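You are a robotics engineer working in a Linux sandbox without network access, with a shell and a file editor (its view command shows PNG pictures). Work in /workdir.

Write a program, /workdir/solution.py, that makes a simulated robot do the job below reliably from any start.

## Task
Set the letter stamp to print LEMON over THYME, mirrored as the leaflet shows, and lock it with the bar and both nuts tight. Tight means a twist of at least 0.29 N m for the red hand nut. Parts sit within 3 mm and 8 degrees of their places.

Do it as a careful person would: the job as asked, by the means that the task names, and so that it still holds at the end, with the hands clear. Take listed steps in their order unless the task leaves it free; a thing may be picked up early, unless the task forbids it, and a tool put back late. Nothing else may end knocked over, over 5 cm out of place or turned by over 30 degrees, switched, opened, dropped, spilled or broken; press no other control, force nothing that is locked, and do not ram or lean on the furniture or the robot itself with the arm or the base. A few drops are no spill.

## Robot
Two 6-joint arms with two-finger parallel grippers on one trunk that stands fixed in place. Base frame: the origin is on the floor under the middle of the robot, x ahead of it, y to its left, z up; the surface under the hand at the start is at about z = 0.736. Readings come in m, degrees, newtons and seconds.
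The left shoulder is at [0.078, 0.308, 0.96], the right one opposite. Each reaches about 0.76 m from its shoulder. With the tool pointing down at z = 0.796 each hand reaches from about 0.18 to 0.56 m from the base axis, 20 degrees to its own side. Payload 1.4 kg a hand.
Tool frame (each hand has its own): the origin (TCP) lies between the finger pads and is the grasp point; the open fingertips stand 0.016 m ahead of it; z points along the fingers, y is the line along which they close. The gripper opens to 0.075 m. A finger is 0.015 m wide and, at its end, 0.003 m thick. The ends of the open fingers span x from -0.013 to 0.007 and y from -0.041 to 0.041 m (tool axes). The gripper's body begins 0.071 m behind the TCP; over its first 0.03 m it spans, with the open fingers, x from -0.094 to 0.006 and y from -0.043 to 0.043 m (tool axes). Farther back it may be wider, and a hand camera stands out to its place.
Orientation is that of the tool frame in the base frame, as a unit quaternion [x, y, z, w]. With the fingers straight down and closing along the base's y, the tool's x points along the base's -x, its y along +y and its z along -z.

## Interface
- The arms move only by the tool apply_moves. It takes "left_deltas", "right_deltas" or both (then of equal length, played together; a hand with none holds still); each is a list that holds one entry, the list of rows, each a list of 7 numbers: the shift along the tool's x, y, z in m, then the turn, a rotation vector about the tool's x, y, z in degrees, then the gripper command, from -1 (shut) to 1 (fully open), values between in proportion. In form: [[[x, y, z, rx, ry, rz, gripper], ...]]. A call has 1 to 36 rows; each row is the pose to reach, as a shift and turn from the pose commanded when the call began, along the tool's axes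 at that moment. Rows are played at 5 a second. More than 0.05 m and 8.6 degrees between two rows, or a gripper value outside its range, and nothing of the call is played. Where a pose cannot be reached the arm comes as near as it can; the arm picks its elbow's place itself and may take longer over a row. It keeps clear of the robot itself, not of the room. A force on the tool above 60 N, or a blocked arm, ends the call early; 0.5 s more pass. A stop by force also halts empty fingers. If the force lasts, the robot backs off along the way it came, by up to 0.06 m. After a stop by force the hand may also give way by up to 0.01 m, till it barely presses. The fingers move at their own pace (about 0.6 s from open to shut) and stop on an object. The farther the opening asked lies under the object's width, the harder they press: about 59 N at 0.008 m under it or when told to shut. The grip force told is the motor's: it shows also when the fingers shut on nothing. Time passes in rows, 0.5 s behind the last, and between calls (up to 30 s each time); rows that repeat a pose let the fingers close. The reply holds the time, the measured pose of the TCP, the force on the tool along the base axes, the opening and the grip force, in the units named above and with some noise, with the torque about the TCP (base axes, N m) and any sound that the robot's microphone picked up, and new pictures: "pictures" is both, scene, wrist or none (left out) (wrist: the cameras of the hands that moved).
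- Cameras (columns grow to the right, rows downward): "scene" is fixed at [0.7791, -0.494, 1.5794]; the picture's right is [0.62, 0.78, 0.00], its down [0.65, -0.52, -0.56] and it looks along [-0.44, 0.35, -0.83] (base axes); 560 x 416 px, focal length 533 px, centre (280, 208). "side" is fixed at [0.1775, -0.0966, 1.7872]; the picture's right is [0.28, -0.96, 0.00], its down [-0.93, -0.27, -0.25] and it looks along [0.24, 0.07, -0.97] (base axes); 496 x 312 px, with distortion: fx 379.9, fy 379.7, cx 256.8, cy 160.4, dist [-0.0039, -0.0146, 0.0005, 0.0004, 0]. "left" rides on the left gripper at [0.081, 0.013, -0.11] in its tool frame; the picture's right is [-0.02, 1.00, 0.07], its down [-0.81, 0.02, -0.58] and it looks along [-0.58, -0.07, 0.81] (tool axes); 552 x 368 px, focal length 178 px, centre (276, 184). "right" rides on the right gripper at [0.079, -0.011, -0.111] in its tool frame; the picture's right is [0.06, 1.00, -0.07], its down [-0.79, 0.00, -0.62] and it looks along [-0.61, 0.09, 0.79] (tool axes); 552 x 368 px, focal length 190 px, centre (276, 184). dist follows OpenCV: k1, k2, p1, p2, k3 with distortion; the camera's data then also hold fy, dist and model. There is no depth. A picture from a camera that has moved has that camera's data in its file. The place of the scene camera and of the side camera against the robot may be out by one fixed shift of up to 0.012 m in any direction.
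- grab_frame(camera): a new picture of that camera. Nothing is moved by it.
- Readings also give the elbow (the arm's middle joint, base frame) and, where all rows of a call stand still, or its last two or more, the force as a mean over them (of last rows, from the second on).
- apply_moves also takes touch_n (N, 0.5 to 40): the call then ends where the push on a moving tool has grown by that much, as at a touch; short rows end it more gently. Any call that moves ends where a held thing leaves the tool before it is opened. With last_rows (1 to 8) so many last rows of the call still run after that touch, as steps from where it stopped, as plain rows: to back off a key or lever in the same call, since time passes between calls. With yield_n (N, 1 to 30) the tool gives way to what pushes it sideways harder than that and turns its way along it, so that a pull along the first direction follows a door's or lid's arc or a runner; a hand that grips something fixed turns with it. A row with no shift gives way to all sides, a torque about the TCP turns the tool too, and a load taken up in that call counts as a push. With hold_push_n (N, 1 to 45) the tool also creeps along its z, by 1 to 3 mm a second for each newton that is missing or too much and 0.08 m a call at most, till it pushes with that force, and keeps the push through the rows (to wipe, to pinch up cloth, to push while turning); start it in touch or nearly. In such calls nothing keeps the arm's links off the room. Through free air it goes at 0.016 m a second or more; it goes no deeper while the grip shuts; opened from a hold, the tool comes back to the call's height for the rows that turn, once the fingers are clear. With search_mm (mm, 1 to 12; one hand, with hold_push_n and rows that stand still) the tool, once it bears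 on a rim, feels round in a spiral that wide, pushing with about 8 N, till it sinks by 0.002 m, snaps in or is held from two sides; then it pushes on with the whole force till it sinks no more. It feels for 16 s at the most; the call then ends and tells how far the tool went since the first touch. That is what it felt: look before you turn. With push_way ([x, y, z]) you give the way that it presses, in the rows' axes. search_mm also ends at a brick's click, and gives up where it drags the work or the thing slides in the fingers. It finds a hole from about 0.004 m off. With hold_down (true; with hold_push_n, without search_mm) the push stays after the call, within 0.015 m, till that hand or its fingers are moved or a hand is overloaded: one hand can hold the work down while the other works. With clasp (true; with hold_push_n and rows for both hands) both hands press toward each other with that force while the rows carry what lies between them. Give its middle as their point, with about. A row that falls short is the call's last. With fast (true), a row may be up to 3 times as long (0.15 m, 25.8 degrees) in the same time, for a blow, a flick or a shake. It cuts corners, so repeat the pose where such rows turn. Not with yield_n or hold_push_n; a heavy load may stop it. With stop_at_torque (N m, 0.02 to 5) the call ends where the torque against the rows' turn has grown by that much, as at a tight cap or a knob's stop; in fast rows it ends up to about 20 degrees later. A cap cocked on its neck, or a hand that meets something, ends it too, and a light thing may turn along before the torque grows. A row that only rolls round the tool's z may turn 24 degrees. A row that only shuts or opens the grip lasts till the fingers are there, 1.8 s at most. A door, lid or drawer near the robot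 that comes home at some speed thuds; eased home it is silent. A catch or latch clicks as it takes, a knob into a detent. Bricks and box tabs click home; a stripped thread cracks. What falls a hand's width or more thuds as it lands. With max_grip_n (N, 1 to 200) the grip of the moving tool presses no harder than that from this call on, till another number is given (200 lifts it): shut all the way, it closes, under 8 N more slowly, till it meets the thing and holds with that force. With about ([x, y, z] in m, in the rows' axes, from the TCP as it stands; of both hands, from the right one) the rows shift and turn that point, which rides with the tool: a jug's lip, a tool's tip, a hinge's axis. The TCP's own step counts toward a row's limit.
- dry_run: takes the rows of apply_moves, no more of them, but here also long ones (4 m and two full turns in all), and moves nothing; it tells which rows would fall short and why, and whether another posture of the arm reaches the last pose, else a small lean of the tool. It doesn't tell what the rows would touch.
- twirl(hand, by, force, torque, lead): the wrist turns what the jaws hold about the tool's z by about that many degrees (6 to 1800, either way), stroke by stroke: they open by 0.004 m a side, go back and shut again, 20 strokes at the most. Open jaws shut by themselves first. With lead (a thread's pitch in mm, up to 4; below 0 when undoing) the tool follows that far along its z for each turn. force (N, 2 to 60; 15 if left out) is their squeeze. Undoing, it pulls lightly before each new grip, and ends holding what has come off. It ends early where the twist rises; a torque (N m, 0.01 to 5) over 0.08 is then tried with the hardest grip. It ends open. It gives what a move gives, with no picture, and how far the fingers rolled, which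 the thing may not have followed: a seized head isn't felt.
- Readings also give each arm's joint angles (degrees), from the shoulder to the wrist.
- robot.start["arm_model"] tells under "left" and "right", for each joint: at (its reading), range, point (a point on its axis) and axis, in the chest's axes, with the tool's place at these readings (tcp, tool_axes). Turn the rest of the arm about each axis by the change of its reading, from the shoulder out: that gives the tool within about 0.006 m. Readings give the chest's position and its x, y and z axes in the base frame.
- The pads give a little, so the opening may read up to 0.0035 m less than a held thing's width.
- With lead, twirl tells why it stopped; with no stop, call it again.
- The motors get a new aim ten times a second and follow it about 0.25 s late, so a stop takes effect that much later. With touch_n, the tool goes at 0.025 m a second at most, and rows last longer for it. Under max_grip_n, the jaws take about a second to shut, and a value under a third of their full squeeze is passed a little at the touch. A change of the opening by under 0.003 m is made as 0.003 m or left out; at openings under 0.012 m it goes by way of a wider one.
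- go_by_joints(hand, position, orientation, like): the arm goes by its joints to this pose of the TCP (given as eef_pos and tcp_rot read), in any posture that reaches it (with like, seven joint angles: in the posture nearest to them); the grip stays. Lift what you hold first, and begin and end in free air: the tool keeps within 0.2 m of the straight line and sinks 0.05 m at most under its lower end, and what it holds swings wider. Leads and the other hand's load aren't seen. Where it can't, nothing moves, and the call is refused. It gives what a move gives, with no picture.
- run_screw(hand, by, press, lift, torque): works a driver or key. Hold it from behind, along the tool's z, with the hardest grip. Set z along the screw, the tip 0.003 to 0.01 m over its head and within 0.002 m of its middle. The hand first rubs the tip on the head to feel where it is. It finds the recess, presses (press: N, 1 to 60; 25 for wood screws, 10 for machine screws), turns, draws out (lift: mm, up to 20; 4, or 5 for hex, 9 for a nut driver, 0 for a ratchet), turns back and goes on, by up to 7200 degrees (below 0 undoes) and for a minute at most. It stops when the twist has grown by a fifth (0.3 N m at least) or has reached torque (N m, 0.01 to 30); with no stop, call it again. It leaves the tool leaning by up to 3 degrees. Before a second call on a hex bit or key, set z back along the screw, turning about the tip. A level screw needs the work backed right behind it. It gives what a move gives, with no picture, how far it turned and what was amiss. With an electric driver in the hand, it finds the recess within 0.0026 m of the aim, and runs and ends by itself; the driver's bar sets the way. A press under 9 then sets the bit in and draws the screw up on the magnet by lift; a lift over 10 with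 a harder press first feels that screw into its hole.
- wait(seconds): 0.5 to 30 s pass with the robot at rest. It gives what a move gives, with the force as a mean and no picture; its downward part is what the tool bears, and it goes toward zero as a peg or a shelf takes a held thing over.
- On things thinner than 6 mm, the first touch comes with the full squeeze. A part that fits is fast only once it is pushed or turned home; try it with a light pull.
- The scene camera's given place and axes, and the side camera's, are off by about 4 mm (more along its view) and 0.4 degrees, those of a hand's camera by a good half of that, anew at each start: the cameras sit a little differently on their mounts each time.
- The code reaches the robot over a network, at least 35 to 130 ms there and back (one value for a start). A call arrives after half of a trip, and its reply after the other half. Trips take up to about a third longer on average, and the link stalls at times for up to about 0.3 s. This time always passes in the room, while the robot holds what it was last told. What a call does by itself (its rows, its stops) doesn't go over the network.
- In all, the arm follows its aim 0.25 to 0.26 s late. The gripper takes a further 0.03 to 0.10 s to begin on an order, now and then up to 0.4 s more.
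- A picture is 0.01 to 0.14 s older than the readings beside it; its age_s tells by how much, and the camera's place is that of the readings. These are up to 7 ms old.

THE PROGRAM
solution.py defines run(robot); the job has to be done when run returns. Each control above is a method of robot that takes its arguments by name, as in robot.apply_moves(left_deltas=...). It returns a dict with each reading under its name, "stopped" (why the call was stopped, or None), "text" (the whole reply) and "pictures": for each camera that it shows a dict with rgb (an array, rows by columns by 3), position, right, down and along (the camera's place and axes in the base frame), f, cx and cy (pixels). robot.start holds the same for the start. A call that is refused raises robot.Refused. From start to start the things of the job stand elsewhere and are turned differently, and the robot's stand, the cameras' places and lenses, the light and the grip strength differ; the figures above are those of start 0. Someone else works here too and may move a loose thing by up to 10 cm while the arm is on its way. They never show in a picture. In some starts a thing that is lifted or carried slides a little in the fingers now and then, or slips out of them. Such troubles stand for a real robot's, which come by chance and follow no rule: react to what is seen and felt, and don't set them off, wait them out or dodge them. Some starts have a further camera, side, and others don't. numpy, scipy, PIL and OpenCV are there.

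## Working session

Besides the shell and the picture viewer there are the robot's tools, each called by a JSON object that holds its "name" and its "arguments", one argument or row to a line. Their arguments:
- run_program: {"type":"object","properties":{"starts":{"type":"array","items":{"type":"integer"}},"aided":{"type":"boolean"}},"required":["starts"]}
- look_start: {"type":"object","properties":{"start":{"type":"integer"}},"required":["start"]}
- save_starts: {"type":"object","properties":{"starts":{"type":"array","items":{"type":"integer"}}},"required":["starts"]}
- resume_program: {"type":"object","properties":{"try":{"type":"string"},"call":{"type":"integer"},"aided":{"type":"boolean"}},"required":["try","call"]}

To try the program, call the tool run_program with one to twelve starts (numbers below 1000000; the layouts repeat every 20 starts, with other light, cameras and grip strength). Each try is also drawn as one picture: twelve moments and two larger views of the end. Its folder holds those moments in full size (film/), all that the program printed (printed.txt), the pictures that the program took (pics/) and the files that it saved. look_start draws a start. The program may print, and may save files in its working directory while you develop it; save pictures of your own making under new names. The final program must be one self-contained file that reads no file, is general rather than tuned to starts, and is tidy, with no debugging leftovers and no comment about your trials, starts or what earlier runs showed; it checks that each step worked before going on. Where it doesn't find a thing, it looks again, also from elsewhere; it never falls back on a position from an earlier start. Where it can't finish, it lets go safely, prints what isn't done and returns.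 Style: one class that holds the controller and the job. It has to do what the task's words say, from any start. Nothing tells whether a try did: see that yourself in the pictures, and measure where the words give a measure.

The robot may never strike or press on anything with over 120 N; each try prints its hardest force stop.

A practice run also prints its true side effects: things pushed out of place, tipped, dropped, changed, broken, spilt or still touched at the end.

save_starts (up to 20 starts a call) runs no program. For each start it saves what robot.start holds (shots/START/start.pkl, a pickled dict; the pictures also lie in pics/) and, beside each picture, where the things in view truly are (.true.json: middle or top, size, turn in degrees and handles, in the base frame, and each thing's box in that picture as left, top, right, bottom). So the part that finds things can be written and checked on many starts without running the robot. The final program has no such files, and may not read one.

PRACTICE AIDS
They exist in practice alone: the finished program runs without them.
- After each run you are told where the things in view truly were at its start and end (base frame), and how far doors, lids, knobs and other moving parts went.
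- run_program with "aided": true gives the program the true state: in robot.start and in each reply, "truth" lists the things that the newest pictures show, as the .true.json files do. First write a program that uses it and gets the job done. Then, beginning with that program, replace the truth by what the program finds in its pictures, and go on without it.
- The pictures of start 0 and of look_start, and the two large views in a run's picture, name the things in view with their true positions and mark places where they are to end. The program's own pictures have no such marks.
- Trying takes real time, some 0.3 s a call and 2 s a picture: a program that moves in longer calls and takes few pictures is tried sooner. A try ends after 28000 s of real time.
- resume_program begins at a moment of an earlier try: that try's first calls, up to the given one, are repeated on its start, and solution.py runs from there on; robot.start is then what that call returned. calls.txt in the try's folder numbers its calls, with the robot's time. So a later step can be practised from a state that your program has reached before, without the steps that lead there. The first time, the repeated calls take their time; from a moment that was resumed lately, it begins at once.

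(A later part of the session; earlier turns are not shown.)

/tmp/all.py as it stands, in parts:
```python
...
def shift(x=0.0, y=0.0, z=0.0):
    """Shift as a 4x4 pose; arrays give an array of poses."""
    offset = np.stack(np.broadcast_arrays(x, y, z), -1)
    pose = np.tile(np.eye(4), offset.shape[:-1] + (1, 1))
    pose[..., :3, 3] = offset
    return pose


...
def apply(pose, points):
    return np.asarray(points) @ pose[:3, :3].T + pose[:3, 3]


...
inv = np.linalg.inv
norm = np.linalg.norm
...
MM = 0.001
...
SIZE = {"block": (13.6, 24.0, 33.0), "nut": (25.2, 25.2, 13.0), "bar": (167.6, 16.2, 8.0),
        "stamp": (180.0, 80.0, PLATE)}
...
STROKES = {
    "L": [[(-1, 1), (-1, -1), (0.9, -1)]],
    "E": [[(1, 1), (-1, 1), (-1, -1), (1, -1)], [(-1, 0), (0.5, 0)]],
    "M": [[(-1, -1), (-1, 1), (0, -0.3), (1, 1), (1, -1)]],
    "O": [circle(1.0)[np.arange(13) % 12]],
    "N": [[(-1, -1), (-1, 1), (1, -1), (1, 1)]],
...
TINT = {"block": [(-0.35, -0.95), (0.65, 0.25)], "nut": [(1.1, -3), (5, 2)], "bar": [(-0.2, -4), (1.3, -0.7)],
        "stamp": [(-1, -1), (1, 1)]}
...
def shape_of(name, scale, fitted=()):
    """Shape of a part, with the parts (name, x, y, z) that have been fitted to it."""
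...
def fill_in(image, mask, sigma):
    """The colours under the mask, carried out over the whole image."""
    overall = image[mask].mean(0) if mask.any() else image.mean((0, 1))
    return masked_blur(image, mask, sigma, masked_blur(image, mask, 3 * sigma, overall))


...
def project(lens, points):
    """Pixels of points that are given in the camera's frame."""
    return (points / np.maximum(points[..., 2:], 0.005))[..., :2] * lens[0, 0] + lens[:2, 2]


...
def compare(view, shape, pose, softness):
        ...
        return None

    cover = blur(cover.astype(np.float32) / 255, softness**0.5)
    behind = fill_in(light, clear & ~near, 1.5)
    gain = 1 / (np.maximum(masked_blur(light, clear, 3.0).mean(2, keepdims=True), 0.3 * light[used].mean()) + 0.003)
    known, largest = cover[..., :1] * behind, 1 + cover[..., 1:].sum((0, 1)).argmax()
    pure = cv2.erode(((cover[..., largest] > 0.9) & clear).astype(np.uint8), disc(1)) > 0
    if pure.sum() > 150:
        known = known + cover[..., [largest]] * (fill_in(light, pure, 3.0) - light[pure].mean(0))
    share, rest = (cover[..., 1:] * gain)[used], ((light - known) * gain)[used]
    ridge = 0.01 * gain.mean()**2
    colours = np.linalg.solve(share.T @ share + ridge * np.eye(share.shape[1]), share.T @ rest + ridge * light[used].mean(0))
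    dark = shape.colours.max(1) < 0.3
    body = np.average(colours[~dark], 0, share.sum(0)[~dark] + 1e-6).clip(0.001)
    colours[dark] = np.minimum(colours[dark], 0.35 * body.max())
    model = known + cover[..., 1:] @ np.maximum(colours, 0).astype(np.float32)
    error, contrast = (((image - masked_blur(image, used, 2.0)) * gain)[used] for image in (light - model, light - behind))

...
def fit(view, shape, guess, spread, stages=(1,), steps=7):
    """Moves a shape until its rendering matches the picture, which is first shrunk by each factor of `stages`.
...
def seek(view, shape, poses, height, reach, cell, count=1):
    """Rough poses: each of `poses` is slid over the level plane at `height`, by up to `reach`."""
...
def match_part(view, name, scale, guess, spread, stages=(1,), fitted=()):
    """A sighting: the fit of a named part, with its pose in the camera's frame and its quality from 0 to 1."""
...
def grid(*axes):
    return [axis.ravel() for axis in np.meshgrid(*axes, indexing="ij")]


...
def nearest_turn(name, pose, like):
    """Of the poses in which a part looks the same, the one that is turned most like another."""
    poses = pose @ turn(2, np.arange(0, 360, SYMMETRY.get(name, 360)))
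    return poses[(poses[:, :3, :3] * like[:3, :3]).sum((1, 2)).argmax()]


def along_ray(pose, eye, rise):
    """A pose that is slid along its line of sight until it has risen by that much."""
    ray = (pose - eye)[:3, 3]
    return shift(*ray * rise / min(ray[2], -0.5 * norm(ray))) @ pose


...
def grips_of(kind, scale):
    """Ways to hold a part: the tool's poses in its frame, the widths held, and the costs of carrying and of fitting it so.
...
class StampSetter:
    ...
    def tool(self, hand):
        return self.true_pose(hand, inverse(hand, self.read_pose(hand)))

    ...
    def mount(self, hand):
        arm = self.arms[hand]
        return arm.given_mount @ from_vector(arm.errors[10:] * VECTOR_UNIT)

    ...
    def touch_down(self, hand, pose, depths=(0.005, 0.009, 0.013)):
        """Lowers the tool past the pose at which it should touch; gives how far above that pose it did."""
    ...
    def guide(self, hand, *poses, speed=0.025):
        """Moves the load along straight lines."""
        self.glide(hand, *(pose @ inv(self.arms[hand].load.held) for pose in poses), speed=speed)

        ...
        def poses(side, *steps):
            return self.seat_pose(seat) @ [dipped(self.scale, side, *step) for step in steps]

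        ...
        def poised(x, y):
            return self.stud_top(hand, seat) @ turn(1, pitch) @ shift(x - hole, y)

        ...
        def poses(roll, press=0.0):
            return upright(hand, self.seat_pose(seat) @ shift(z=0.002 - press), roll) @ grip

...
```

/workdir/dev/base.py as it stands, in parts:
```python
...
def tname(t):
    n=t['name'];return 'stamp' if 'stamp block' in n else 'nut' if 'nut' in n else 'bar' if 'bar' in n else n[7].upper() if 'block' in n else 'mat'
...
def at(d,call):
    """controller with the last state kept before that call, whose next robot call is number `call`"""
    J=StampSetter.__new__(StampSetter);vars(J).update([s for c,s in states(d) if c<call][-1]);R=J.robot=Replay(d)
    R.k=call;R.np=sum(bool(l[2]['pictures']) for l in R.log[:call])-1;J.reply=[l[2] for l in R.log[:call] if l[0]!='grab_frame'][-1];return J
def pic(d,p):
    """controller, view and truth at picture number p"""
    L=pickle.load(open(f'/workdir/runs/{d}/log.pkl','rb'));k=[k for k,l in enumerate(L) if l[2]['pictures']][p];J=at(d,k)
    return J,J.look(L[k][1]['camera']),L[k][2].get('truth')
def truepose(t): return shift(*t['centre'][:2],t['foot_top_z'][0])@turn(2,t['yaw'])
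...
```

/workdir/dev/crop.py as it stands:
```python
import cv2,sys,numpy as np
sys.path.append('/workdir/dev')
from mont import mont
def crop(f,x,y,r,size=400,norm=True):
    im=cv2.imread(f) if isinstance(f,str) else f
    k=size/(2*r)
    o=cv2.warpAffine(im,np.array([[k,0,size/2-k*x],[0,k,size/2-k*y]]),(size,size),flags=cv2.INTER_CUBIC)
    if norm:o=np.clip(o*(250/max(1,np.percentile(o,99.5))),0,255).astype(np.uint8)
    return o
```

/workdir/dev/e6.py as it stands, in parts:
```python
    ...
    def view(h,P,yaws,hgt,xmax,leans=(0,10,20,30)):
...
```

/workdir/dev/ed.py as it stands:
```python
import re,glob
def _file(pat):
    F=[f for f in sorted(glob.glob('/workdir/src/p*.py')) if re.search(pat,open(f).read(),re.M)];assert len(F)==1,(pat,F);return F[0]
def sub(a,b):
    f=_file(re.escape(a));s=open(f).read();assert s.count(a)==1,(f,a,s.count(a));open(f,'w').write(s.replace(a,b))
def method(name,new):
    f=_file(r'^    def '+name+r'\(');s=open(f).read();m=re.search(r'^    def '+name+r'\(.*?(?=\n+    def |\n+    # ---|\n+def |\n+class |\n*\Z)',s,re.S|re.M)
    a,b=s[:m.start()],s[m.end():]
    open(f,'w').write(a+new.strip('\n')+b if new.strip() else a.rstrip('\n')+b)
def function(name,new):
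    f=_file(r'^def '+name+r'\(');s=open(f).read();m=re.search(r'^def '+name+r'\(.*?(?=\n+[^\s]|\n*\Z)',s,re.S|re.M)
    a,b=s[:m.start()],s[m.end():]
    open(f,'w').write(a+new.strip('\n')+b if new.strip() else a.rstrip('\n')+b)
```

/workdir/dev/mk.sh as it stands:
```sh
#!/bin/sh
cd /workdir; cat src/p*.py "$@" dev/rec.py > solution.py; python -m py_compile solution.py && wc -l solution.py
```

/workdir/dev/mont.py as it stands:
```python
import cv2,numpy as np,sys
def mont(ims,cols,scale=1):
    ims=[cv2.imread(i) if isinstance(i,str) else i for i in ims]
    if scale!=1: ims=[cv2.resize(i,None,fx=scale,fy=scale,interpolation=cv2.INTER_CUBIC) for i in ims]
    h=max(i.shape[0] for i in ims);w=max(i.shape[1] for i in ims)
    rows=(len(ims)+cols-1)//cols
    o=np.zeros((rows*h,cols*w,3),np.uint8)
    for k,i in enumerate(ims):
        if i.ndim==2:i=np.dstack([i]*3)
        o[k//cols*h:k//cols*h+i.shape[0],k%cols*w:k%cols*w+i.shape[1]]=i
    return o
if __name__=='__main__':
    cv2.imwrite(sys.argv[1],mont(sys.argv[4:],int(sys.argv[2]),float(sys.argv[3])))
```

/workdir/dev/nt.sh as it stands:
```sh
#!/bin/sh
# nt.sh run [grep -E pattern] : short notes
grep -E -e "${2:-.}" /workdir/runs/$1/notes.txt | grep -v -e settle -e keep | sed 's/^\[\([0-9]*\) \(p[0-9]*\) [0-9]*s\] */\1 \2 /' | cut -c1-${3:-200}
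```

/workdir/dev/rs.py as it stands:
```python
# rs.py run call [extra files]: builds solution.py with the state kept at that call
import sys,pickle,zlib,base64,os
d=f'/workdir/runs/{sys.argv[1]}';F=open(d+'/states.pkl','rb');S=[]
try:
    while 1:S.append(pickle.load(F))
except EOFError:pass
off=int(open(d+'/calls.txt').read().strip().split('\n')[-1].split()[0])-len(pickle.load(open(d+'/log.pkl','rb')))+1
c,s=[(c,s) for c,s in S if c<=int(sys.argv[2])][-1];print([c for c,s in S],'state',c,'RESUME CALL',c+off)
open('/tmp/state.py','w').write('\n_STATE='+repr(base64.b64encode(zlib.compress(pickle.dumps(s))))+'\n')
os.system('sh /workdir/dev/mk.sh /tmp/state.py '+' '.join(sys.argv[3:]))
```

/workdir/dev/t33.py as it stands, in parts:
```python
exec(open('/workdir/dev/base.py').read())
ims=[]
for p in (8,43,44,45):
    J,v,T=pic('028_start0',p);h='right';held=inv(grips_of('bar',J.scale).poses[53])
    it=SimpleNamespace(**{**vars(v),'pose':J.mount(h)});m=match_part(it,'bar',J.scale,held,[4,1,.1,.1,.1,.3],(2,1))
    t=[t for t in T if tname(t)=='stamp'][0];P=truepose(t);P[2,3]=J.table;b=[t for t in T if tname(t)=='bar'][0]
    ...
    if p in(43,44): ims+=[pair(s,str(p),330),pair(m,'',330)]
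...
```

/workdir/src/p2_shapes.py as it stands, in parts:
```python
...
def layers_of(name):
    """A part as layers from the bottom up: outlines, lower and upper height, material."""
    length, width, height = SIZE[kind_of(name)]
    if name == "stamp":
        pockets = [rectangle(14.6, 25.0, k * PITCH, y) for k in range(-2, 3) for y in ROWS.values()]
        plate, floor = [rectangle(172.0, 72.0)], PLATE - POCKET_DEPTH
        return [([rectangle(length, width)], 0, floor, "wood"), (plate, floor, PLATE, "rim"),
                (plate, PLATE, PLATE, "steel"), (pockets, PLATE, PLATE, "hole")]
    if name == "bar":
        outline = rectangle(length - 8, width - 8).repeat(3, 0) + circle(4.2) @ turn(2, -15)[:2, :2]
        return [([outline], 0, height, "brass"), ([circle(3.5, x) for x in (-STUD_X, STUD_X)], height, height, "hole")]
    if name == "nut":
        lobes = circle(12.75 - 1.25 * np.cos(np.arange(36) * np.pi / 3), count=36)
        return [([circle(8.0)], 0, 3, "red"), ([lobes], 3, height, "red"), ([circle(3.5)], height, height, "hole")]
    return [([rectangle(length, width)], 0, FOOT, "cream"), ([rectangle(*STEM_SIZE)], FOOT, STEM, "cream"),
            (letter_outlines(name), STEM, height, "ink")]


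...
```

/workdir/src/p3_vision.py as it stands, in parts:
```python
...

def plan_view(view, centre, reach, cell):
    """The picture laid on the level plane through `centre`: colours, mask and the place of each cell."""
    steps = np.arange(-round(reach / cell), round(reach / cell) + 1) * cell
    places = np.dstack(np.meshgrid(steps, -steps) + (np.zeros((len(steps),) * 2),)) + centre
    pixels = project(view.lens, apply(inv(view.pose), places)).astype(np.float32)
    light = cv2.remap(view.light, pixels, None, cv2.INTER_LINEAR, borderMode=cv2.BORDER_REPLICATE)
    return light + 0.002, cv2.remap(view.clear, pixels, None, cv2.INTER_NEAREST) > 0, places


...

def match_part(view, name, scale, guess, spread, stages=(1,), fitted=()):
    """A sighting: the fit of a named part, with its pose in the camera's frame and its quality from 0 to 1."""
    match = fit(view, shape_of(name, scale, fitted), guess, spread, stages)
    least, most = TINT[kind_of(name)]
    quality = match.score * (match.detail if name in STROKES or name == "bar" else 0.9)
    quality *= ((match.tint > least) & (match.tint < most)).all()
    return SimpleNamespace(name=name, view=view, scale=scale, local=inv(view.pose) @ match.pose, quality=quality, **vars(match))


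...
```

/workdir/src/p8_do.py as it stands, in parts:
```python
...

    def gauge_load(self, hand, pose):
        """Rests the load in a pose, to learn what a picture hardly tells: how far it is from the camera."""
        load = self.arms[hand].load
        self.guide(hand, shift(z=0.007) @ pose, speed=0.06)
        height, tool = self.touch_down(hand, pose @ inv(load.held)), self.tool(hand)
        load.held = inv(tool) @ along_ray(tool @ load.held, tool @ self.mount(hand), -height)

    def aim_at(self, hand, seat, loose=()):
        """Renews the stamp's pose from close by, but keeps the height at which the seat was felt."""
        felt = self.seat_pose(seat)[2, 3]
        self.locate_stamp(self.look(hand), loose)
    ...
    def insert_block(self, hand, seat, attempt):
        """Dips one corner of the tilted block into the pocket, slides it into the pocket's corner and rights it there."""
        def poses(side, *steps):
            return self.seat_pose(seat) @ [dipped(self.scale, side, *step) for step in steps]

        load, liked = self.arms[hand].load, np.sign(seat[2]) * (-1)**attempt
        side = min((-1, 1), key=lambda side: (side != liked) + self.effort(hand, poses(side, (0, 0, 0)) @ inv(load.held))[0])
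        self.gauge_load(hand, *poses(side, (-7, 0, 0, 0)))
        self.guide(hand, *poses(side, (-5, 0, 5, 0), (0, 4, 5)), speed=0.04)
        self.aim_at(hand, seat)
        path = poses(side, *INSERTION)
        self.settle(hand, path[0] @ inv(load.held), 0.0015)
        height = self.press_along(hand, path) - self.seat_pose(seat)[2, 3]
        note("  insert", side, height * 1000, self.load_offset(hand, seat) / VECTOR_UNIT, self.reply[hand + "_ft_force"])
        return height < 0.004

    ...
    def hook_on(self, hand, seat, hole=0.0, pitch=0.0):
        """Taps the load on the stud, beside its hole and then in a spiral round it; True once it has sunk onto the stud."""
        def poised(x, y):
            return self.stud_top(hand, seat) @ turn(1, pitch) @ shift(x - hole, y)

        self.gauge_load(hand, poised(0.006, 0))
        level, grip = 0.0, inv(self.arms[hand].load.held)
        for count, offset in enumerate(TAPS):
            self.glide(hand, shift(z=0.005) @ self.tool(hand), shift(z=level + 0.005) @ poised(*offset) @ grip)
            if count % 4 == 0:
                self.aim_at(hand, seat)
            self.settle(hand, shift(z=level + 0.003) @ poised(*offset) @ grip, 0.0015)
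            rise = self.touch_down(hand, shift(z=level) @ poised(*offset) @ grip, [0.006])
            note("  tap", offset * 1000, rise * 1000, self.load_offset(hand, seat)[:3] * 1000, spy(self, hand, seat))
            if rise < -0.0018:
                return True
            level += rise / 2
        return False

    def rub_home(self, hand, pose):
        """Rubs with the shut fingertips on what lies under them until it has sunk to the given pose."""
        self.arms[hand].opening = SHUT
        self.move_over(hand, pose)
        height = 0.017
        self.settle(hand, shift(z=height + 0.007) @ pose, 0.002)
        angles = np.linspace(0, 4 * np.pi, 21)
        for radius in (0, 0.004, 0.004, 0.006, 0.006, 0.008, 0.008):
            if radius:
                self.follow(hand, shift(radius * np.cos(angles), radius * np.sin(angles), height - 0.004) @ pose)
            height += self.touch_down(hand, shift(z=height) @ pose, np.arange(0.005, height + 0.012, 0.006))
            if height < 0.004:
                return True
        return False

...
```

View /workdir/dev/a.png

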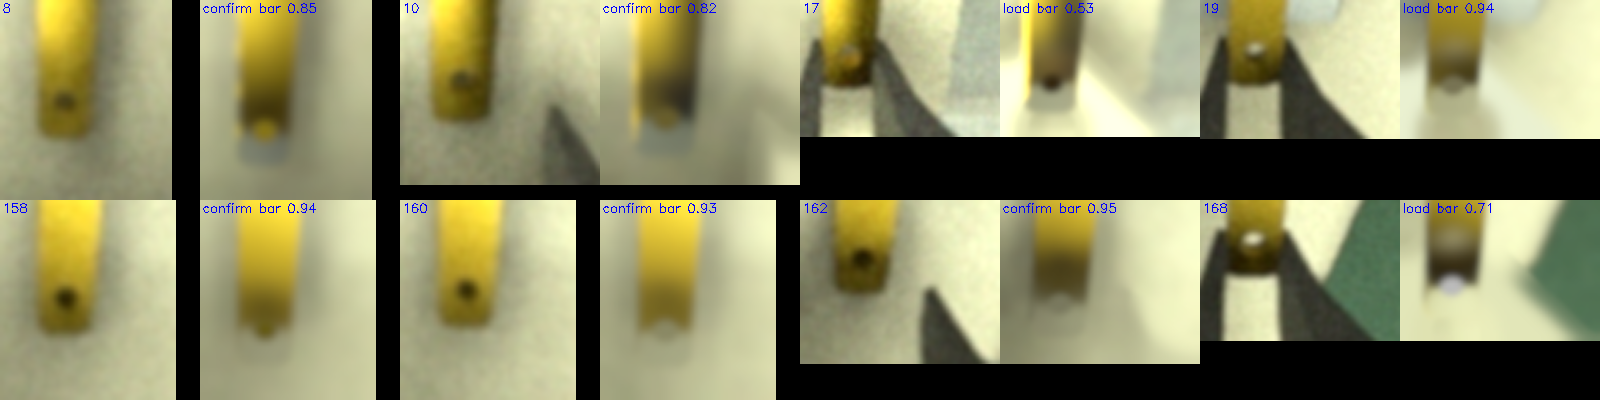

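```bash
cd /workdir; cat > dev/t35.py <<'E'
exec(open('/workdir/dev/base.py').read())
QUIET=True;h='right'
for p in (5,6,39,41):
    J,v,T=pic('028_start0',p);b=[t for t in T if tname(t)=='bar'][0];P=shift(-.009,.004)@truepose(b);P[2,3]=J.table
    P=nearest_turn('bar',P,J.tool(h)@inv(grips_of('bar',J.scale).poses[53]));o=[]
    for d in (-9,-6,-3,0,3,6,9):
        m=match_part(v,'bar',J.scale,P@shift(d*MM),(4,4,.1,.05,.05,1.5),(2,1));o.append(f'{(inv(P)@m.pose)[0,3]*1000:5.1f} {m.score:.2f} {m.detail:.2f}|')
    s=seek(v,shape_of('bar',J.scale),P[None],J.table+.007,.012,.002)
    print(p,*o,[round((inv(P)@g)[0,3]*1000) for _,g in s])
for p in (7,8,42,43,44):
    J,v,T=pic('028_start0',p);P=inv(grips_of('bar',J.scale).poses[53])@shift(-.012);o=[]
    it=SimpleNamespace(**{**vars(v),'pose':J.mount(h)})
    for d in (-9,-6,-3,0,3,6,9):
        m=match_part(it,'bar',J.scale,P@shift(d*MM),[4,1,.1,.1,.1,.3],(2,1));o.append(f'{(inv(P)@m.pose)[0,3]*1000:5.1f} {m.score:.2f} {m.detail:.2f}|')
    print(p,*o)
E
python dev/t35.py; python - <<'E'
exec(open('/workdir/dev/ed.py').read())
sub('''        known = known + cover[..., [largest]] * (fill_in(light, pure, 3.0) - light[pure].mean(0))
''','''        colour = light[pure].mean(0)
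        known = known + cover[..., [largest]] * (fill_in(light, pure, 3.0).sum(2, keepdims=True) / colour.sum() - 1) * colour
''')
E
echo; python dev/t35.py
```

```text
5   2.4 0.86 -0.20|   6.2 0.81 0.69|   8.3 0.82 0.70|   9.5 0.85 0.75|  11.3 0.84 0.77|  14.0 0.84 0.79|  16.1 0.82 0.67| [2]
6  -2.0 0.74 0.95|   1.4 0.82 0.88|   3.8 0.91 0.47|   6.5 0.90 0.70|   8.6 0.91 0.75|  10.7 0.91 0.91|  13.7 0.84 0.86| [2]
39  -3.6 0.94 0.92|  -0.0 0.92 0.86|   4.4 0.96 0.99|   6.8 0.93 0.56|   9.5 0.91 0.26|  11.2 0.92 0.76|  12.3 0.93 0.87| [8]
41  -5.7 0.96 0.94|  -2.1 0.96 0.94|   2.8 0.96 0.96|   5.2 0.95 0.73|   7.3 0.94 -0.23|  10.1 0.95 0.66|  11.5 0.95 0.88| [4]
7 -11.9 0.47 0.92|  -9.6 0.47 0.93|  -7.1 0.48 0.91|  -2.8 0.49 0.60|   0.7 0.49 0.79|   3.4 0.52 -0.01|   5.5 0.53 0.55|
8  -5.5 0.94 0.37|  -1.9 0.94 0.67|   0.9 0.93 0.77|   3.7 0.92 0.12|   6.2 0.93 0.75|   7.7 0.93 0.89|  11.8 0.93 0.90|
42  -8.5 0.77 0.35|  -3.1 0.76 0.77|  -1.6 0.78 0.59|   0.3 0.67 0.70|   3.5 0.57 0.25|   5.4 0.61 0.77|   9.5 0.67 0.90|
43  -6.5 0.97 0.61|  -3.0 0.96 0.75|  -0.3 0.96 0.75|   2.8 0.94 0.15|   5.3 0.96 0.68|   7.2 0.96 0.89|  11.1 0.96 0.89|
44  -7.3 0.93 0.89|  -4.1 0.93 0.78|  -1.5 0.93 0.84|   1.4 0.93 -0.22|   4.5 0.94 0.23|   7.2 0.93 0.80|  10.5 0.93 0.88|

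5   2.5 0.86 -0.27|   5.4 0.85 0.62|   7.9 0.85 0.74|   9.5 0.85 0.76|  11.8 0.84 0.78|  14.1 0.83 0.78|  16.2 0.83 0.69| [2]
6  -2.3 0.77 0.95|   1.0 0.82 0.90|   3.6 0.86 0.48|   6.5 0.88 0.65|   9.0 0.86 0.81|  10.2 0.86 0.91|  13.9 0.89 0.81| [2]
39  -3.6 0.94 0.93|   0.1 0.92 0.87|   4.4 0.96 0.99|   6.8 0.93 0.56|   9.5 0.91 0.26|  11.3 0.91 0.76|  12.4 0.92 0.86| [8]
41  -5.6 0.95 0.93|  -2.1 0.96 0.94|   2.8 0.96 0.96|   5.3 0.96 0.70|   7.8 0.94 -0.19|  10.1 0.95 0.72|  11.6 0.95 0.90| [4]
7 -12.1 0.43 0.92|  -9.7 0.42 0.94|  -7.3 0.46 0.92|  -2.8 0.44 0.60|   0.6 0.45 0.79|   3.5 0.48 0.00|   5.6 0.48 0.68|
8  -5.3 0.93 0.43|  -1.7 0.93 0.66|   1.1 0.92 0.76|   4.1 0.91 0.14|   6.3 0.92 0.79|   7.9 0.92 0.90|  12.0 0.92 0.89|
42  -8.7 0.78 0.41|  -3.1 0.76 0.77|  -1.6 0.78 0.59|   0.3 0.67 0.70|   3.6 0.54 0.26|   5.5 0.57 0.77|   9.4 0.67 0.89|
43  -6.3 0.96 0.65|  -2.9 0.95 0.72|  -0.1 0.95 0.77|   3.0 0.94 -0.02|   5.6 0.94 0.74|   7.4 0.95 0.90|  11.3 0.95 0.86|
44  -7.0 0.93 0.86|  -3.9 0.93 0.78|  -1.3 0.93 0.79|   1.6 0.93 -0.18|   4.7 0.93 0.26|   7.4 0.93 0.83|  10.7 0.93 0.88|
```

```bash
cd /workdir; python - <<'E'
exec(open('/workdir/dev/ed.py').read())
sub('''        colour = light[pure].mean(0)
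        known = known + cover[..., [largest]] * (fill_in(light, pure, 3.0).sum(2, keepdims=True) / colour.sum() - 1) * colour
''','''        known = known + cover[..., [largest]] * (fill_in(light, pure, 3.0) - light[pure].mean(0))
''')
sub('''def match_part(view,''','''def align_ends(view, pose, scale):
    """Slides the pose of the bar along its length until the ends that are in view lie where its colour ends."""
    length, _, height = np.multiply(SIZE["bar"], scale * MM)
    steps, eye, slides = np.arange(-40, 41) * 0.5 * MM, (inv(pose) @ view.pose)[0, 3], []
    for end in (-1, 1):
        points = np.stack(grid(end * (length / 2 + steps), [-4 * MM, 4 * MM], [height * (end * eye < length / 2)]), 1)
        light, clear = sample(view, apply(pose, points).reshape(-1, 2, 3))
        profile = light.mean(1)
        yellow = np.log(profile[:, 0] / profile[:, 2]).clip(0, 2)
        rough = np.cumsum(yellow - (yellow.max() + yellow.min()) / 2).argmax()
        near = abs(steps - steps[rough]) < 4 * MM
        if clear.any(1)[near].all() and 4 < rough < len(steps) - 5:
            slides.append(end * np.average(steps, weights=near * norm(np.gradient(profile, axis=0), axis=1)**2 + 1e-15))
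    return pose @ shift(np.mean(slides or 0))


def match_part(view,''')
sub('''    least, most = TINT''','''    if name == "bar":
        match = fit(view, shape_of(name, scale), align_ends(view, match.pose, scale), [0.01] * 6)
    least, most = TINT''')
function('plan_view','''
def sample(view, places):
    """A picture's colours and mask at a table of points."""
    pixels = project(view.lens, apply(inv(view.pose), places)).astype(np.float32)
    light = cv2.remap(view.light, pixels, None, cv2.INTER_LINEAR, borderMode=cv2.BORDER_REPLICATE)
    return light + 0.002, cv2.remap(view.clear, pixels, None, cv2.INTER_NEAREST) > 0


def plan_view(view, centre, reach, cell):
    """The picture laid on the level plane through `centre`: colours, mask and the place of each cell."""
    steps = np.arange(-round(reach / cell), round(reach / cell) + 1) * cell
    places = np.dstack(np.meshgrid(steps, -steps) + (np.zeros((len(steps),) * 2),)) + centre
    return *sample(view, places), places
''')
E
python dev/t35.py
```

```text
5   0.9 0.87 0.44|   1.0 0.85 0.23|   1.0 0.86 0.19|   1.0 0.86 0.22|   1.0 0.87 0.40|   1.0 0.87 0.40|   1.0 0.87 0.38| [2]
6   1.4 0.75 0.84|   1.3 0.86 0.89|   1.3 0.93 0.92|   1.3 0.91 0.92|   1.2 0.92 0.92|   1.3 0.93 0.92|   1.3 0.88 0.90| [2]
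39   4.4 0.96 0.99|   4.4 0.96 0.99|   4.4 0.96 0.99|   4.4 0.96 0.99|   4.4 0.96 0.99|   4.4 0.96 0.99|   4.4 0.96 0.99| [8]
41   3.6 0.97 0.99|   3.6 0.97 0.98|   3.6 0.97 0.98|   3.7 0.97 0.98|   3.7 0.97 0.98|   3.6 0.97 0.98|   3.6 0.97 0.98| [4]
7  -1.3 0.53 0.68|  -1.2 0.52 0.70|  -1.2 0.55 0.75|  -1.3 0.53 0.72|  -1.2 0.51 0.76|  -1.3 0.54 0.76|  -1.3 0.54 0.76|
8  -1.3 0.94 0.61|  -1.3 0.94 0.62|  -1.2 0.94 0.61|  -1.3 0.94 0.62|  -1.3 0.94 0.62|  -1.2 0.94 0.58|  -1.3 0.94 0.62|
42  -1.9 0.78 0.58|  -2.0 0.78 0.58|  -1.9 0.78 0.59|  -2.0 0.78 0.58|  -2.0 0.79 0.58|  -2.0 0.79 0.58|  -1.8 0.78 0.56|
43  -1.9 0.96 0.66|  -1.9 0.96 0.66|  -1.7 0.96 0.66|  -1.8 0.96 0.66|  -1.9 0.96 0.66|  -1.8 0.96 0.63|  -1.8 0.96 0.66|
44  -1.6 0.93 0.86|  -1.6 0.93 0.87|  -1.6 0.94 0.87|  -1.6 0.93 0.86|  -1.7 0.94 0.87|  -1.6 0.93 0.87|  -1.6 0.93 0.87|
```

```bash
cd /workdir; python - <<'E'
exec(open('/workdir/dev/ed.py').read())
sub('''(match.detail if name in STROKES or name == "bar" else 0.9)''','''(match.detail if name in STROKES else max(match.detail, 0.65) if name == "bar" else 0.9)''')
E
python dev/t33.py | grep -v "^  "
```

```text
8 0.9407175636933871 [13.15 -0.6   0.1 ] stamp-true [-8.69  5.14  1.22] bar-true [-10.59   4.18   6.29] 1
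43 0.962572926938726 [13.7  -0.25  0.08] stamp-true [-9.7   2.84  1.35] bar-true [-9.87  3.03  4.63] 0
44 0.9351045146658068 [13.58 -0.3   0.15] stamp-true [-10.63   4.18   2.18] bar-true [-10.5    3.95   5.28] 12
45 0.8839557619246899 [13.22 -0.31 -0.02] stamp-true [-11.09   3.85   1.45] bar-true [-10.82   3.41   4.71] 13
```

```bash
cd /workdir; python - <<'E'
exec(open('/workdir/dev/ed.py').read())
method('gauge_load','''
    def gauge_load(self, hand, pose):
        """Rests the load in a pose, to learn how far it is from the camera; False if it finds no rest there."""
        load = self.arms[hand].load
        self.guide(hand, shift(z=0.007) @ pose, speed=0.06)
        height, tool = self.touch_down(hand, pose @ inv(load.held), (0.005, 0.009)), self.tool(hand)
        if height > -0.006:
            load.held = inv(tool) @ along_ray(tool @ load.held, tool @ self.mount(hand), -height)
        return height > -0.006
''')
sub('''        self.gauge_load(hand, poised(0.006, 0))
''','''        if not self.gauge_load(hand, poised(0.006, 0)):
            return False
''')
sub('''        self.gauge_load(hand, *poses(side, (-7, 0, 0, 0)))
''','''        if not self.gauge_load(hand, *poses(side, (-7, 0, 0, 0))):
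            return False
''')
sub('''            if height < 0.004:
                return True
        return False''','''            if height < 0.004:
                return height > -0.005
        return False''')
E
python dev/rs.py 025_start0 180 | tail -1
```

```text
[2, 27, 46, 71, 99, 126, 155, 180, 245, 276, 308] state 180 RESUME CALL 535
```

{"name": "resume_program", "arguments": {
  "try": "025_start0",
  "call": 535,
  "aided": true
}}

```text
start 0: the program ran to its end; ended at 1862 s after 616 calls; force stops 0; side effects: ls mat short was pushed out of place; the hand isn't clear of ls block; picture: runs/029_start0/film.png
truly, at the start (base frame, m): letter stamp block middle [0.448, -0.168, 0.759], turned 13.0 degrees; letter l block middle [0.328, -0.05, 0.752], turned 63.0 degrees; letter e block middle [0.446, 0.005, 0.752], turned -38.0 degrees; letter m block middle [0.471, -0.073, 0.752], turned 161.0 degrees; letter o block middle [0.52, -0.031, 0.752], turned 110.0 degrees; letter n block middle [0.423, 0.264, 0.756], turned 131.0 degrees; letter t block middle [0.41, -0.036, 0.752], turned -160.0 degrees; letter h block middle [0.328, 0.016, 0.752], turned -36.0 degrees; letter y block middle [0.556, 0.106, 0.752], turned -44.0 degrees; letter m block middle [0.509, -0.432, 0.752], turned -114.0 degrees; letter e block middle [0.339, -0.328, 0.752], turned 88.0 degrees; brass lock bar middle [0.266, -0.101, 0.74], turned -86.0 degrees; red hand nut middle [0.418, 0.339, 0.742], turned 141.0 degrees; red hand nut middle [0.277, -0.267, 0.742], turned 25.0 degrees; short type mat middle [0.446, -0.315, 0.738], turned -90.0 degrees; letter r block middle [0.48, 0.185, 0.756], turned -88.0 degrees
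truly, at the end (base frame, m): letter stamp block middle [0.227, -0.13, 0.759], turned -14.0 degrees; letter l block middle [0.26, -0.122, 0.774], turned -13.0 degrees; letter e block middle [0.246, -0.119, 0.774], turned -13.0 degrees; letter m block middle [0.231, -0.115, 0.774], turned -13.0 degrees; letter o block middle [0.216, -0.111, 0.774], turned 166.0 degrees; letter n block middle [0.201, -0.108, 0.774], turned 166.0 degrees; letter t block middle [0.253, -0.153, 0.774], turned -14.0 degrees; letter h block middle [0.238, -0.149, 0.774], turned 167.0 degrees; letter y block middle [0.223, -0.146, 0.774], turned -13.0 degrees; letter m block middle [0.208, -0.142, 0.774], turned -13.0 degrees; letter e block middle [0.194, -0.139, 0.774], turned -14.0 degrees; brass lock bar middle [0.227, -0.13, 0.77], turned 166.0 degrees; red hand nut middle [0.418, 0.339, 0.742], turned 141.0 degrees; red hand nut middle [0.292, -0.146, 0.779], turned -152.0 degrees; letter a block middle [0.41, 0.135, 0.756], turned -95.0 degrees; letter r block middle [0.48, 0.185, 0.756], turned -89.0 degrees
  File "solution.py", line 1697, in persist
    raise RuntimeError("too many setbacks")
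RuntimeError: too many setbacks
```

```bash
cd /workdir; sh dev/nt.sh 029_start0 "." 170 | grep -v -e confirm -e " near " -e " at " | head -70
```

```text
6 p4 plan bar right cost 1.35 take 1.24 grip 53 slack 0 tilt 0.07 direct
12 p6 touch 1.47 pressed 6.47 [-2 -2.5 16.2]
15 p6 grip 14.4 14.96 58.9 [-0.72 0 0.7]
17 p7 load 0.54 [11.5 0.64 0.23 -0.14 0.07 -0.17]
19 p8 load 0.95 [-8.3 -1.3 -0.02 -0.02 -0.05 0.21]
19 p8 stamp [0.72 0.72] 0.58 [-0.98 1.5 1.1 0.86 0.43 0.08]
21 p8 touch 0.67 pressed 5.67 [-3.9 -1.8 7]
23 p9 stamp [0.6 0.6] 0.59 [-2.8 0.43 1.2 0.37 0.72 -0.18]
27 p9 touch 0.37 pressed 6.37 [1.7 -0.8 6.4]
28 p10 tap [0 0] 0.37 [-1.5 0.88 31.9] true [7.2, 1.1, 32.6] yaw -180 tilt 16[(-25.0, 0)][]
31 p10 touch -1.94 pressed 4.06 [6.1 0.9 5.8]
32 p11 tap [-0.59 0.54] -1.94 [-0.88 1.8 30.3] true [13.9, 1.0, 31.6] yaw -180 tilt 15[(-25.0, 0)][]
34 p12 lower 10.95 [-3.5 1.2 24.3 0.53 10.4 -0.37] [-3.3 -1.9 14] true [12.6, 1.4, 26.6] yaw 179 tilt 11[(-25.0, 0)][]
34 p12 SETBACK the bar did not go down
37 p13 load 0.85 [-0.56 0.23 0.21 -0 0.1 -0.18]
39 p13 touch 0.26 pressed 5.26 [-1.3 1.6 10.3]
45 p14 plan bar right cost 1.35 take 1.24 grip 53 slack 0 tilt 0.31 direct
51 p16 touch 1.45 pressed 6.45 [-2.3 1.4 13.7]
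54 p16 grip 14.4 14.96 59.4 [1.1 0 0.45]
56 p17 load 0.83 [0.54 -0.33 0.28 0 0.12 0.27]
58 p18 load 0.95 [-0.4 -0.28 0.08 0.06 0.06 0.18]
58 p18 stamp [0.42 0.6] 0.58 [-14.8 -0.95 0.57 0.55 0.32 0.08]
60 p18 touch 1.58 pressed 6.58 [-4.3 -2.1 9.7]
62 p19 stamp [0.3 0.67] 0.59 [-5.3 0.51 1.7 0.47 0.8 -0.1]
66 p19 touch 0.23 pressed 6.23 [6.2 0.3 9.7]
67 p20 tap [0 0] 0.23 [-0.91 2.5 31.5] true [10.3, 1.5, 32.6] yaw -180 tilt 16[(-25.0, 0)][]
71 p20 touch -1.5 pressed 4.5 [0.3 -0.1 6.2]
72 p21 tap [-0.59 0.54] -1.5 [-0.17 2.4 30.1] true [15.2, 0.5, 30.6] yaw -180 tilt 15[(-25.0, 0)][]
76 p21 touch -1.83 pressed 4.17 [-2.4 -1.8 4.2]
77 p22 tap [0.1 -1.1] -1.83 [1.2 0.65 28.9] true [20.6, 0.8, 29.6] yaw -180 tilt 15[(-25.0, 0)][]
79 p23 lower 9.82 [-3.2 -0.19 23.3 0.18 10.3 -0.02] [2.1 -0.2 14] true [21.0, -0.1, 25.6] yaw -180 tilt 12[(-25.0, 0)][]
79 p23 SETBACK the bar did not go down
82 p24 load 0.73 [-0.83 0.2 0.08 0 0.04 -0.39]
84 p24 touch -0.46 pressed 4.54 [-4.6 2.9 10.1]
89 p25 plan bar right cost 1.35 take 1.24 grip 53 slack 0 tilt 0.17 direct
95 p27 touch 1.33 pressed 6.33 [0 0.4 12.1]
97 p27 grip 14.4 14.96 58.4 [-0.86 0 0.3]
99 p28 load 0.74 [0.8 -0.42 0.19 0 0.09 -0.3]
101 p29 load 0.95 [-0.4 -0.09 0.3 0.02 0.16 0.06]
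101 p29 stamp [0.19 0.74] 0.58 [-22 -0.98 0.42 0.56 0.67 -0.04]
101 p29 SETBACK the stamp was not in its place
103 p30 load 0.72 [-0.07 0.17 0.17 -0 0.09 -0.09]
105 p30 touch 0.05 pressed 5.05 [0.8 -0.9 10.4]
112 p31 plan bar right cost 1.35 take 1.24 grip 53 slack 0 tilt 0.17 direct
118 p33 touch 1.03 pressed 6.03 [3.2 -0.8 13.3]
120 p33 grip 14.4 14.96 58.9 [0.23 0 0.21]
122 p34 load 0.9 [0.44 -0.21 0.36 0 0.17 0.17]
124 p35 load 0.97 [-0.5 -0.1 0.27 -0.13 0.16 0.06]
124 p35 stamp [0.62 0.62] 0.58 [0.51 1.1 1.2 0.58 0.35 -0.04]
126 p35 touch -0.73 pressed 4.27 [0.6 -1.5 7.4]
128 p36 stamp [0.66 0.66] 0.57 [-1.4 0.64 1.1 0.25 0.6 -0.04]
130 p36 touch -5.54 pressed 0.46 [-1.2 0 1.5]
131 p37 tap [0 0] -5.54 [3.2 0.67 26.3] true [2.2, -0.1, 26.6] yaw 179 tilt 14[(-25.0, 0)][]
133 p38 lower -2.16 [2.8 0.02 11.7 0.06 8.4 0.22] [-0.5 0.1 0.1] true [0.0, -0.0, 11.6] yaw -180 tilt 8[(-25.0, 0)][]
136 p39 lower 5.19 [-3 -0.72 -0.57 -0.24 0.6 -0.2] [-4.4 -0.9 11.7] true [0.0, 0.0, 0.6] yaw -180 tilt 0[(-25.0, 0)][]
142 p40 stamp [0.65 0.64] 1 [-2.6 0.19 1.4 0.13 -0.01 0.05]
145 p40 touch -3.12 pressed 1.88 [0.4 0.1 3.4]
146 p40 touch -10.6 pressed 0.4 [-0.6 -0.8 3.8]
147 p40 touch -16.46 pressed 0.54 [-3.7 -2.5 2]
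148 p40 touch -16.67 pressed 6.33 [2.4 -0.2 20.9]
149 p41 stamp [0.73 0.73] 0.55 [-1.2 -1 -0.71 -0.43 -0.23 0.37]
149 p41 FITTED [bar 0 0 32] true [0.0, 0.0, 0.6] yaw 179 tilt 0
152 p42 plan nut right cost 0 take 0 grip 15 slack 0 tilt 0 direct
159 p44 touch 1.04 pressed 6.04 [-0.4 -1 23.3]
161 p44 grip 22.4 23.27 59.2 [-0.87 0 0.69]
163 p45 load 0.86 [-0.33 -0.4 0.11 -0 -0 -0]
165 p46 load 0.71 [-1.3 0.24 -0.03 -0 -0.01 0.01]
165 p46 stamp [0.72 0.72] 0.54 [-0.17 0.84 -0.51 -0.19 0.47 -0.37]
167 p46 touch 3.46 pressed 8.46 [0.8 2.4 16.8]
169 p47 stamp [0.76] 0.44 [0.44 -0.09 -2 -0.44 0.16 -0.21]
```

```bash
cd /workdir; cat > dev/t36.py <<'E'
exec(open('/workdir/dev/base.py').read())
d=sys.argv[1];L=pickle.load(open(f'/workdir/runs/{d}/log.pkl','rb'));J=at(d,int(sys.argv[2]));R=None
for k in range(int(sys.argv[2]),int(sys.argv[3])):
    n,kw,o=L[k]
    if o['pictures']:
        T=o['truth'];s=[t for t in T if tname(t)=='stamp'][0];b=[t for t in T if tname(t)=='bar'][0]
        if R is None: R=inv(truepose(s))
        print(k,'stamp',apply(R,s['centre'])*1000,s['yaw'],s['tilt'],'bar',apply(R,b['centre'])*1000,b['tilt'])
    elif R is not None:
        J.reply=o;print(k,'   tool',apply(R@J.tool('right'),[0,0,.01])*1000,R[:3,:3]@o['right_ft_force'],len(kw['right_deltas'][0]),o['t'])
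E
python dev/t36.py 029_start0 58 80;  sh dev/nt.sh 029_start0 "." 170 | grep -v -e confirm -e " near " -e " at " | awk '$1>169' | head -60
```

```text
58 stamp [ 0. -0. 23.] -25.0 0 bar [19.27  1.26 75.  ] 1
59    tool [57.98  1.05 62.28] [-6.95 -3.79  0.4 ] 5 998.3
60    tool [54.55  3.28 56.55] [-3.01 -3.72  9.7 ] 5 999.9
61    tool [53.15  1.64 63.01] [ 7.52  5.16 -3.6 ] 6 1001.7
62 stamp [-5.38 -0.3  23.  ] -26.0 0 bar [ 6.71 -0.18 67.  ] 14
63    tool [48.63  1.79 60.73] [ 7.43  5.12 -3.6 ] 3 1003.6
64    tool [48.7   1.63 62.55] [-1.81 -0.85 -2.  ] 3 1004.8
65    tool [48.54  1.76 60.82] [ 6.24  3.9  -3.2 ] 3 1006.0
66    tool [42.37  3.21 57.83] [5.49 2.89 9.7 ] 4 1007.4
67 stamp [-13.41   0.37  23.  ] -25.0 0 bar [-3.08  1.87 66.  ] 16
68    tool [46.27  0.91 61.47] [ 2.1   1.64 -5.4 ] 6 1009.3
69    tool [44.61  0.65 60.39] [ 0.48 -0.33 -0.6 ] 3 1010.5
70    tool [46.24  1.43 62.18] [ 4.23  4.18 -2.  ] 3 1011.8
71    tool [43.13  3.26 56.7 ] [0.31 0.04 6.2 ] 4 1013.2
72 stamp [-18.3    1.39  23.  ] -25.0 0 bar [-3.08  1.87 64.  ] 15
73    tool [47.01 -0.61 61.47] [-0.81 -0.16 -4.2 ] 6 1015.1
74    tool [44.21 -1.51 60.21] [-2.22 -0.92 -1.2 ] 3 1016.3
75    tool [46.47  0.03 60.08] [-4.44 -3.5  -0.8 ] 3 1017.5
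76    tool [44.52  1.52 55.5 ] [-1.41 -2.65  4.2 ] 4 1018.9
77 stamp [-22.35   0.61  23.  ] -25.0 0 bar [-1.75  1.39 63.  ] 15
78    tool [40.29  0.7  54.19] [ 1.99  0.71 14.  ] 28 1025.2
79 stamp [-27.73   0.31  23.  ] -25.0 0 bar [-6.71  0.18 59.  ] 12
171 p47 touch -3.41 pressed 2.59 [3.5 3.4 7.9]
172 p48 tap [0 0] -3.41 [0.5 -0.28 4.4] true [0.7, -0.5, 5.9] yaw 171 tilt 0[(-25.0, 0)][]
174 p49 started true [-0.2, 0.2, 4.9] yaw -8 tilt 0[(-26.0, 0)][]
180 p50 stamp [0.65 0.65] 1 [0.04 -0.79 1.1 -0.45 0.55 -0.22]
180 p50 FITTED [nut 72 0 40] true [-0.2, 0.2, 4.9] yaw -8 tilt 0
182 p51 stamp [0.63 0.63] 0.8 [0.72 1 0.81 0.02 -0.37 -0.2]
188 p52 stroke 22 [-0.3 0.22 0.11] [3.6 0 16.3] 9 true [-0.2, 0.2, 4.9] yaw 173 tilt 0[(-26.0, 0)][]
192 p53 stamp [0.71 0.71] 0.57 [-0.83 -0.3 0.89 -0.1 0.19 -0.16]
196 p54 stroke 22 [-0.13 0.09 0.12] [3.3 -1.1 12.8] 9 true [-0.6, 0.1, 3.9] yaw -6 tilt 0[(-27.0, 0)][]
200 p55 stamp [0.71 0.71] 0.57 [-0.53 0.04 0.63 -0.23 0.16 -0.67]
204 p56 stroke 22 [-0.09 0 0.08] [2.2 -1.4 11.2] 9 true [-0.6, 0.1, 3.9] yaw 174 tilt 0[(-27.0, 0)][]
208 p57 stamp [0.71 0.71] 0.57 [-0.59 0.39 0.14 -0.19 0.02 -0.23]
212 p58 stroke 22 [-0.07 0.18 0.09] [3 -0.5 9.9] 9 true [-0.6, -1.0, 2.9] yaw -5 tilt 0[(-28.0, 0)][]
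216 p59 stamp [0.72 0.66] 0.56 [-2.6 0.54 0.12 0.19 -0.03 -1]
220 p60 stroke 22.4 [-0.14 0.13 0.08] [3 -2.1 14.3] 9 true [-0.2, 0.3, 2.9] yaw 175 tilt 0[(-28.0, 0)][]
224 p61 stamp [0.71 0.71] 0.59 [1.4 -0.43 1.1 -0.53 -0.2 -0.15]
228 p62 stroke 22 [-0.13 0.23 0.11] [2.6 -2.3 15.8] 9 true [-0.1, 0.4, 1.9] yaw -3 tilt 0[(-30.0, 0)][]
232 p63 stamp [0.67 0.7] 0.56 [-2.8 2.4 0.44 -0.44 -0.05 -1.3]
236 p64 stroke 22.4 [-0.18 -0.1 0.13] [2.1 -2.2 14.3] 9 true [0.3, 0.6, 1.9] yaw 177 tilt 0[(-29.0, 0)][]
240 p65 stamp [0.72 0.72] 0.59 [0.77 -0.33 0.49 -0.33 -0.01 0.36]
244 p66 stroke 22 [-0.08 -0.16 0.1] [-3.1 -3.9 11.6] 9 true [0.4, -0.4, 0.9] yaw -3 tilt 0[(-30.0, 0)][]
248 p67 stamp [0.69 0.7] 0.57 [-2.3 1.6 0.27 -0.41 0.19 -0.84]
252 p68 stroke 22.4 [-0.28 0.05 0.07] [2.4 -1.1 14.5] 9 true [-0.1, 0.4, 0.9] yaw 178 tilt 0[(-30.0, 0)][]
256 p69 stamp [0.73 0.74] 0.59 [1.6 0.14 0.1 -0.47 0.09 0.29]
260 p70 stroke 22 [-0.27 0.11 0.04] [3.3 -2.1 14.5] 9 true [-0.4, 0.2, -0.1] yaw -1 tilt 0[(-31.0, 0)][]
264 p71 stamp [0.7 0.7] 0.57 [-1.2 1.8 0.7 -0.64 0.21 -0.81]
268 p72 stroke 22.4 [-0.02 -0.14 0.18] [2.5 0.5 11.4] 9 true [-133.3, 0.3, -0.1] yaw 107 tilt 0[(-136.0, 0)][]
272 p73 stamp [0 0.64] 0.87 [79.4 68.1 0.32 -1.1 0.72 -105.8]
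277 p74 step -20.99 -0.05 [0.26 0.06 0.05] [-3.8 -3.2 16.1] -23.5 true [0.3, -0.4, -0.1] yaw -79 tilt 0[(163.0, 0)][]
281 p75 step -14.78 -0.01 [0.12 -0.1 0.09] [-3.2 -2.5 23.9] -17.03 true [-0.7, 0.4, -0.1] yaw -85 tilt 0[(162.0, 0)][]
285 p76 step -11.47 -0.04 [0 0.11 0.06] [2.1 0.8 26.7] -13.83 true [0.3, -0.1, -0.1] yaw -86 tilt 0[(160.0, 0)][]
289 p77 step -6.61 -0.08 [0.05 0.07 0.02] [0 0.2 28.8] -9.59 true [-0.1, 0.1, -0.1] yaw -86 tilt 0[(156.0, 0)][]
293 p78 step -4 -0.06 [0.09 -0.09 0.04] [0.6 -0.7 29.7] -7.05 true [0.7, -0.5, -0.1] yaw -87 tilt 0[(155.0, 0)][]
297 p79 step -1.38 -0.03 [0.16 0.01 0.07] [-0.2 -0.6 30.7] -4.22 true [-0.2, 0.3, -0.1] yaw -88 tilt 0[(152.0, 0)][]
301 p80 step 1.93 -0.04 [-0.05 0 0.06] [1.2 0.3 28.6] -0.88 true [-0.1, 0.4, -0.1] yaw -88 tilt 0[(150.0, 0)][]
305 p81 step 5.69 -0.03 [0.17 -0.1 0.07] [-2.7 -3.3 28.4] 2.99 true [-0.5, 0.1, -0.1] yaw -89 tilt 0[(146.0, 0)][]
309 p82 step 8.97 -0.03 [-0.04 0.03 0.07] [1.4 -0.3 28.4] 6.26 true [-0.4, -0.0, -0.1] yaw -89 tilt 0[(143.0, 0)][]
313 p83 step 13.37 -0.02 [0.06 0.06 0.08] [2.5 -0.8 29.1] 9.86 true [0.6, 0.3, -0.1] yaw -89 tilt 0[(139.0, 0)][]
317 p84 step 35.33 -0.07 [0.07 -0.2 0.03] [-4.4 -3.3 27.6] 32.98 true [-134.1, 0.0, -0.1] yaw 76 tilt 0[(132.0, 0)][]
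321 p85 step 49.09 0.02 [-0.11 0.07 0.12] [1.2 -0.2 28.5] 47.07 true [-133.1, 0.1, -0.1] yaw 70 tilt 0[(124.0, 0)][]
325 p86 step 87.96 0.12 [-0.18 -0.14 0.22] [-3 -2.8 28] 86.22 true [-133.9, 0.7, -0.1] yaw 67 tilt 0[(88.0, 0)][]
328 p87 step 89.96 0.2 [-0.21 0.04 0.3] [-2.1 -1.5 28] 87.65 true [-133.9, 0.5, -0.1] yaw 66 tilt 0[(87.0, 0)][]
332 p88 stamp [0.09 0.63] 0.83 [11.2 -6.8 -0.08 -0.72 -0.49 15.8]
333 p88 SETBACK the grip missed the nut
336 p88 SETBACK stopped in row 2 (right hand): the held thing left the tool; the commanded pose is now the measured one
338 p89 stamp [0 0.73] 0.66 [30.9 -36.2 0.82 0 0.51 49.8]
338 p89 SETBACK the stamp was not in its place
340 p90 stamp [0.7 0.7] 0.55 [0.2 -0.61 0.3 0.01 0.72 -0.16]
347 p91 step -69.28 0.08 [0 0.02 0.18] [-4.6 -0.2 17.7] -71.19 true [-0.8, 0.0, -0.1] yaw -113 tilt 0[(-90.0, 0)][]
350 p92 stroke 22.4 [0.05 0.12 0.32] [-1.9 -1 16.5] 12.57 true [-133.7, 0.0, -0.1] yaw 66 tilt 0[(112.0, 0)][]
354 p93 stamp [0 0.33] 0.99 [138.8 32.6 0.54 -0.78 -0.13 -160.9]
359 p94 step -82.63 -0.18 [0.04 0.32 0.03] [-0.9 0.8 21.4] -84.95 true [-134.4, -0.5, -0.1] yaw 66 tilt 0[(128.0, 0)][]
363 p95 step -75.45 -0.18 [-0.09 0.3 0.03] [-0.5 1.2 23] -78.18 true [-133.1, 1.2, -0.1] yaw 66 tilt 0[(125.0, 0)][]
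367 p96 step -55.64 -0.15 [-0.04 -0.09 0.06] [-2.4 0.7 25.3] -58.7 true [-133.4, 0.3, -0.1] yaw 54 tilt 0[(118.0, 0)][]
371 p97 step -54.17 -0.17 [-0.09 -0.01 0.04] [0.1 2.4 27.7] -56.65 true [-133.9, 0.5, -0.1] yaw 53 tilt 0[(117.0, 0)][]
375 p98 step -51.23 -0.19 [0.03 -0.02 0.02] [-0.1 0.5 29.4] -54.19 true [-133.9, -0.8, -0.1] yaw 53 tilt 0[(114.0, 0)][]
379 p99 step -49.73 -0.07 [-0.1 -0.22 0.14] [-3.8 -0.5 27.6] -52.56 true [-132.7, -0.3, -0.1] yaw 53 tilt 0[(112.0, 0)][]
382 p100 stroke 22.8 [-0.22 0.35 0.37] [-0.6 -1.5 29.7] 21.97 true [0.4, 0.3, -0.1] yaw -129 tilt 0[(-23.0, 0)][]
386 p101 stamp [0] 0.65 [-1.5 1.2 -1.3 0.04 -0.09 -0.95]
387 p101 SETBACK the grip missed the nut
```

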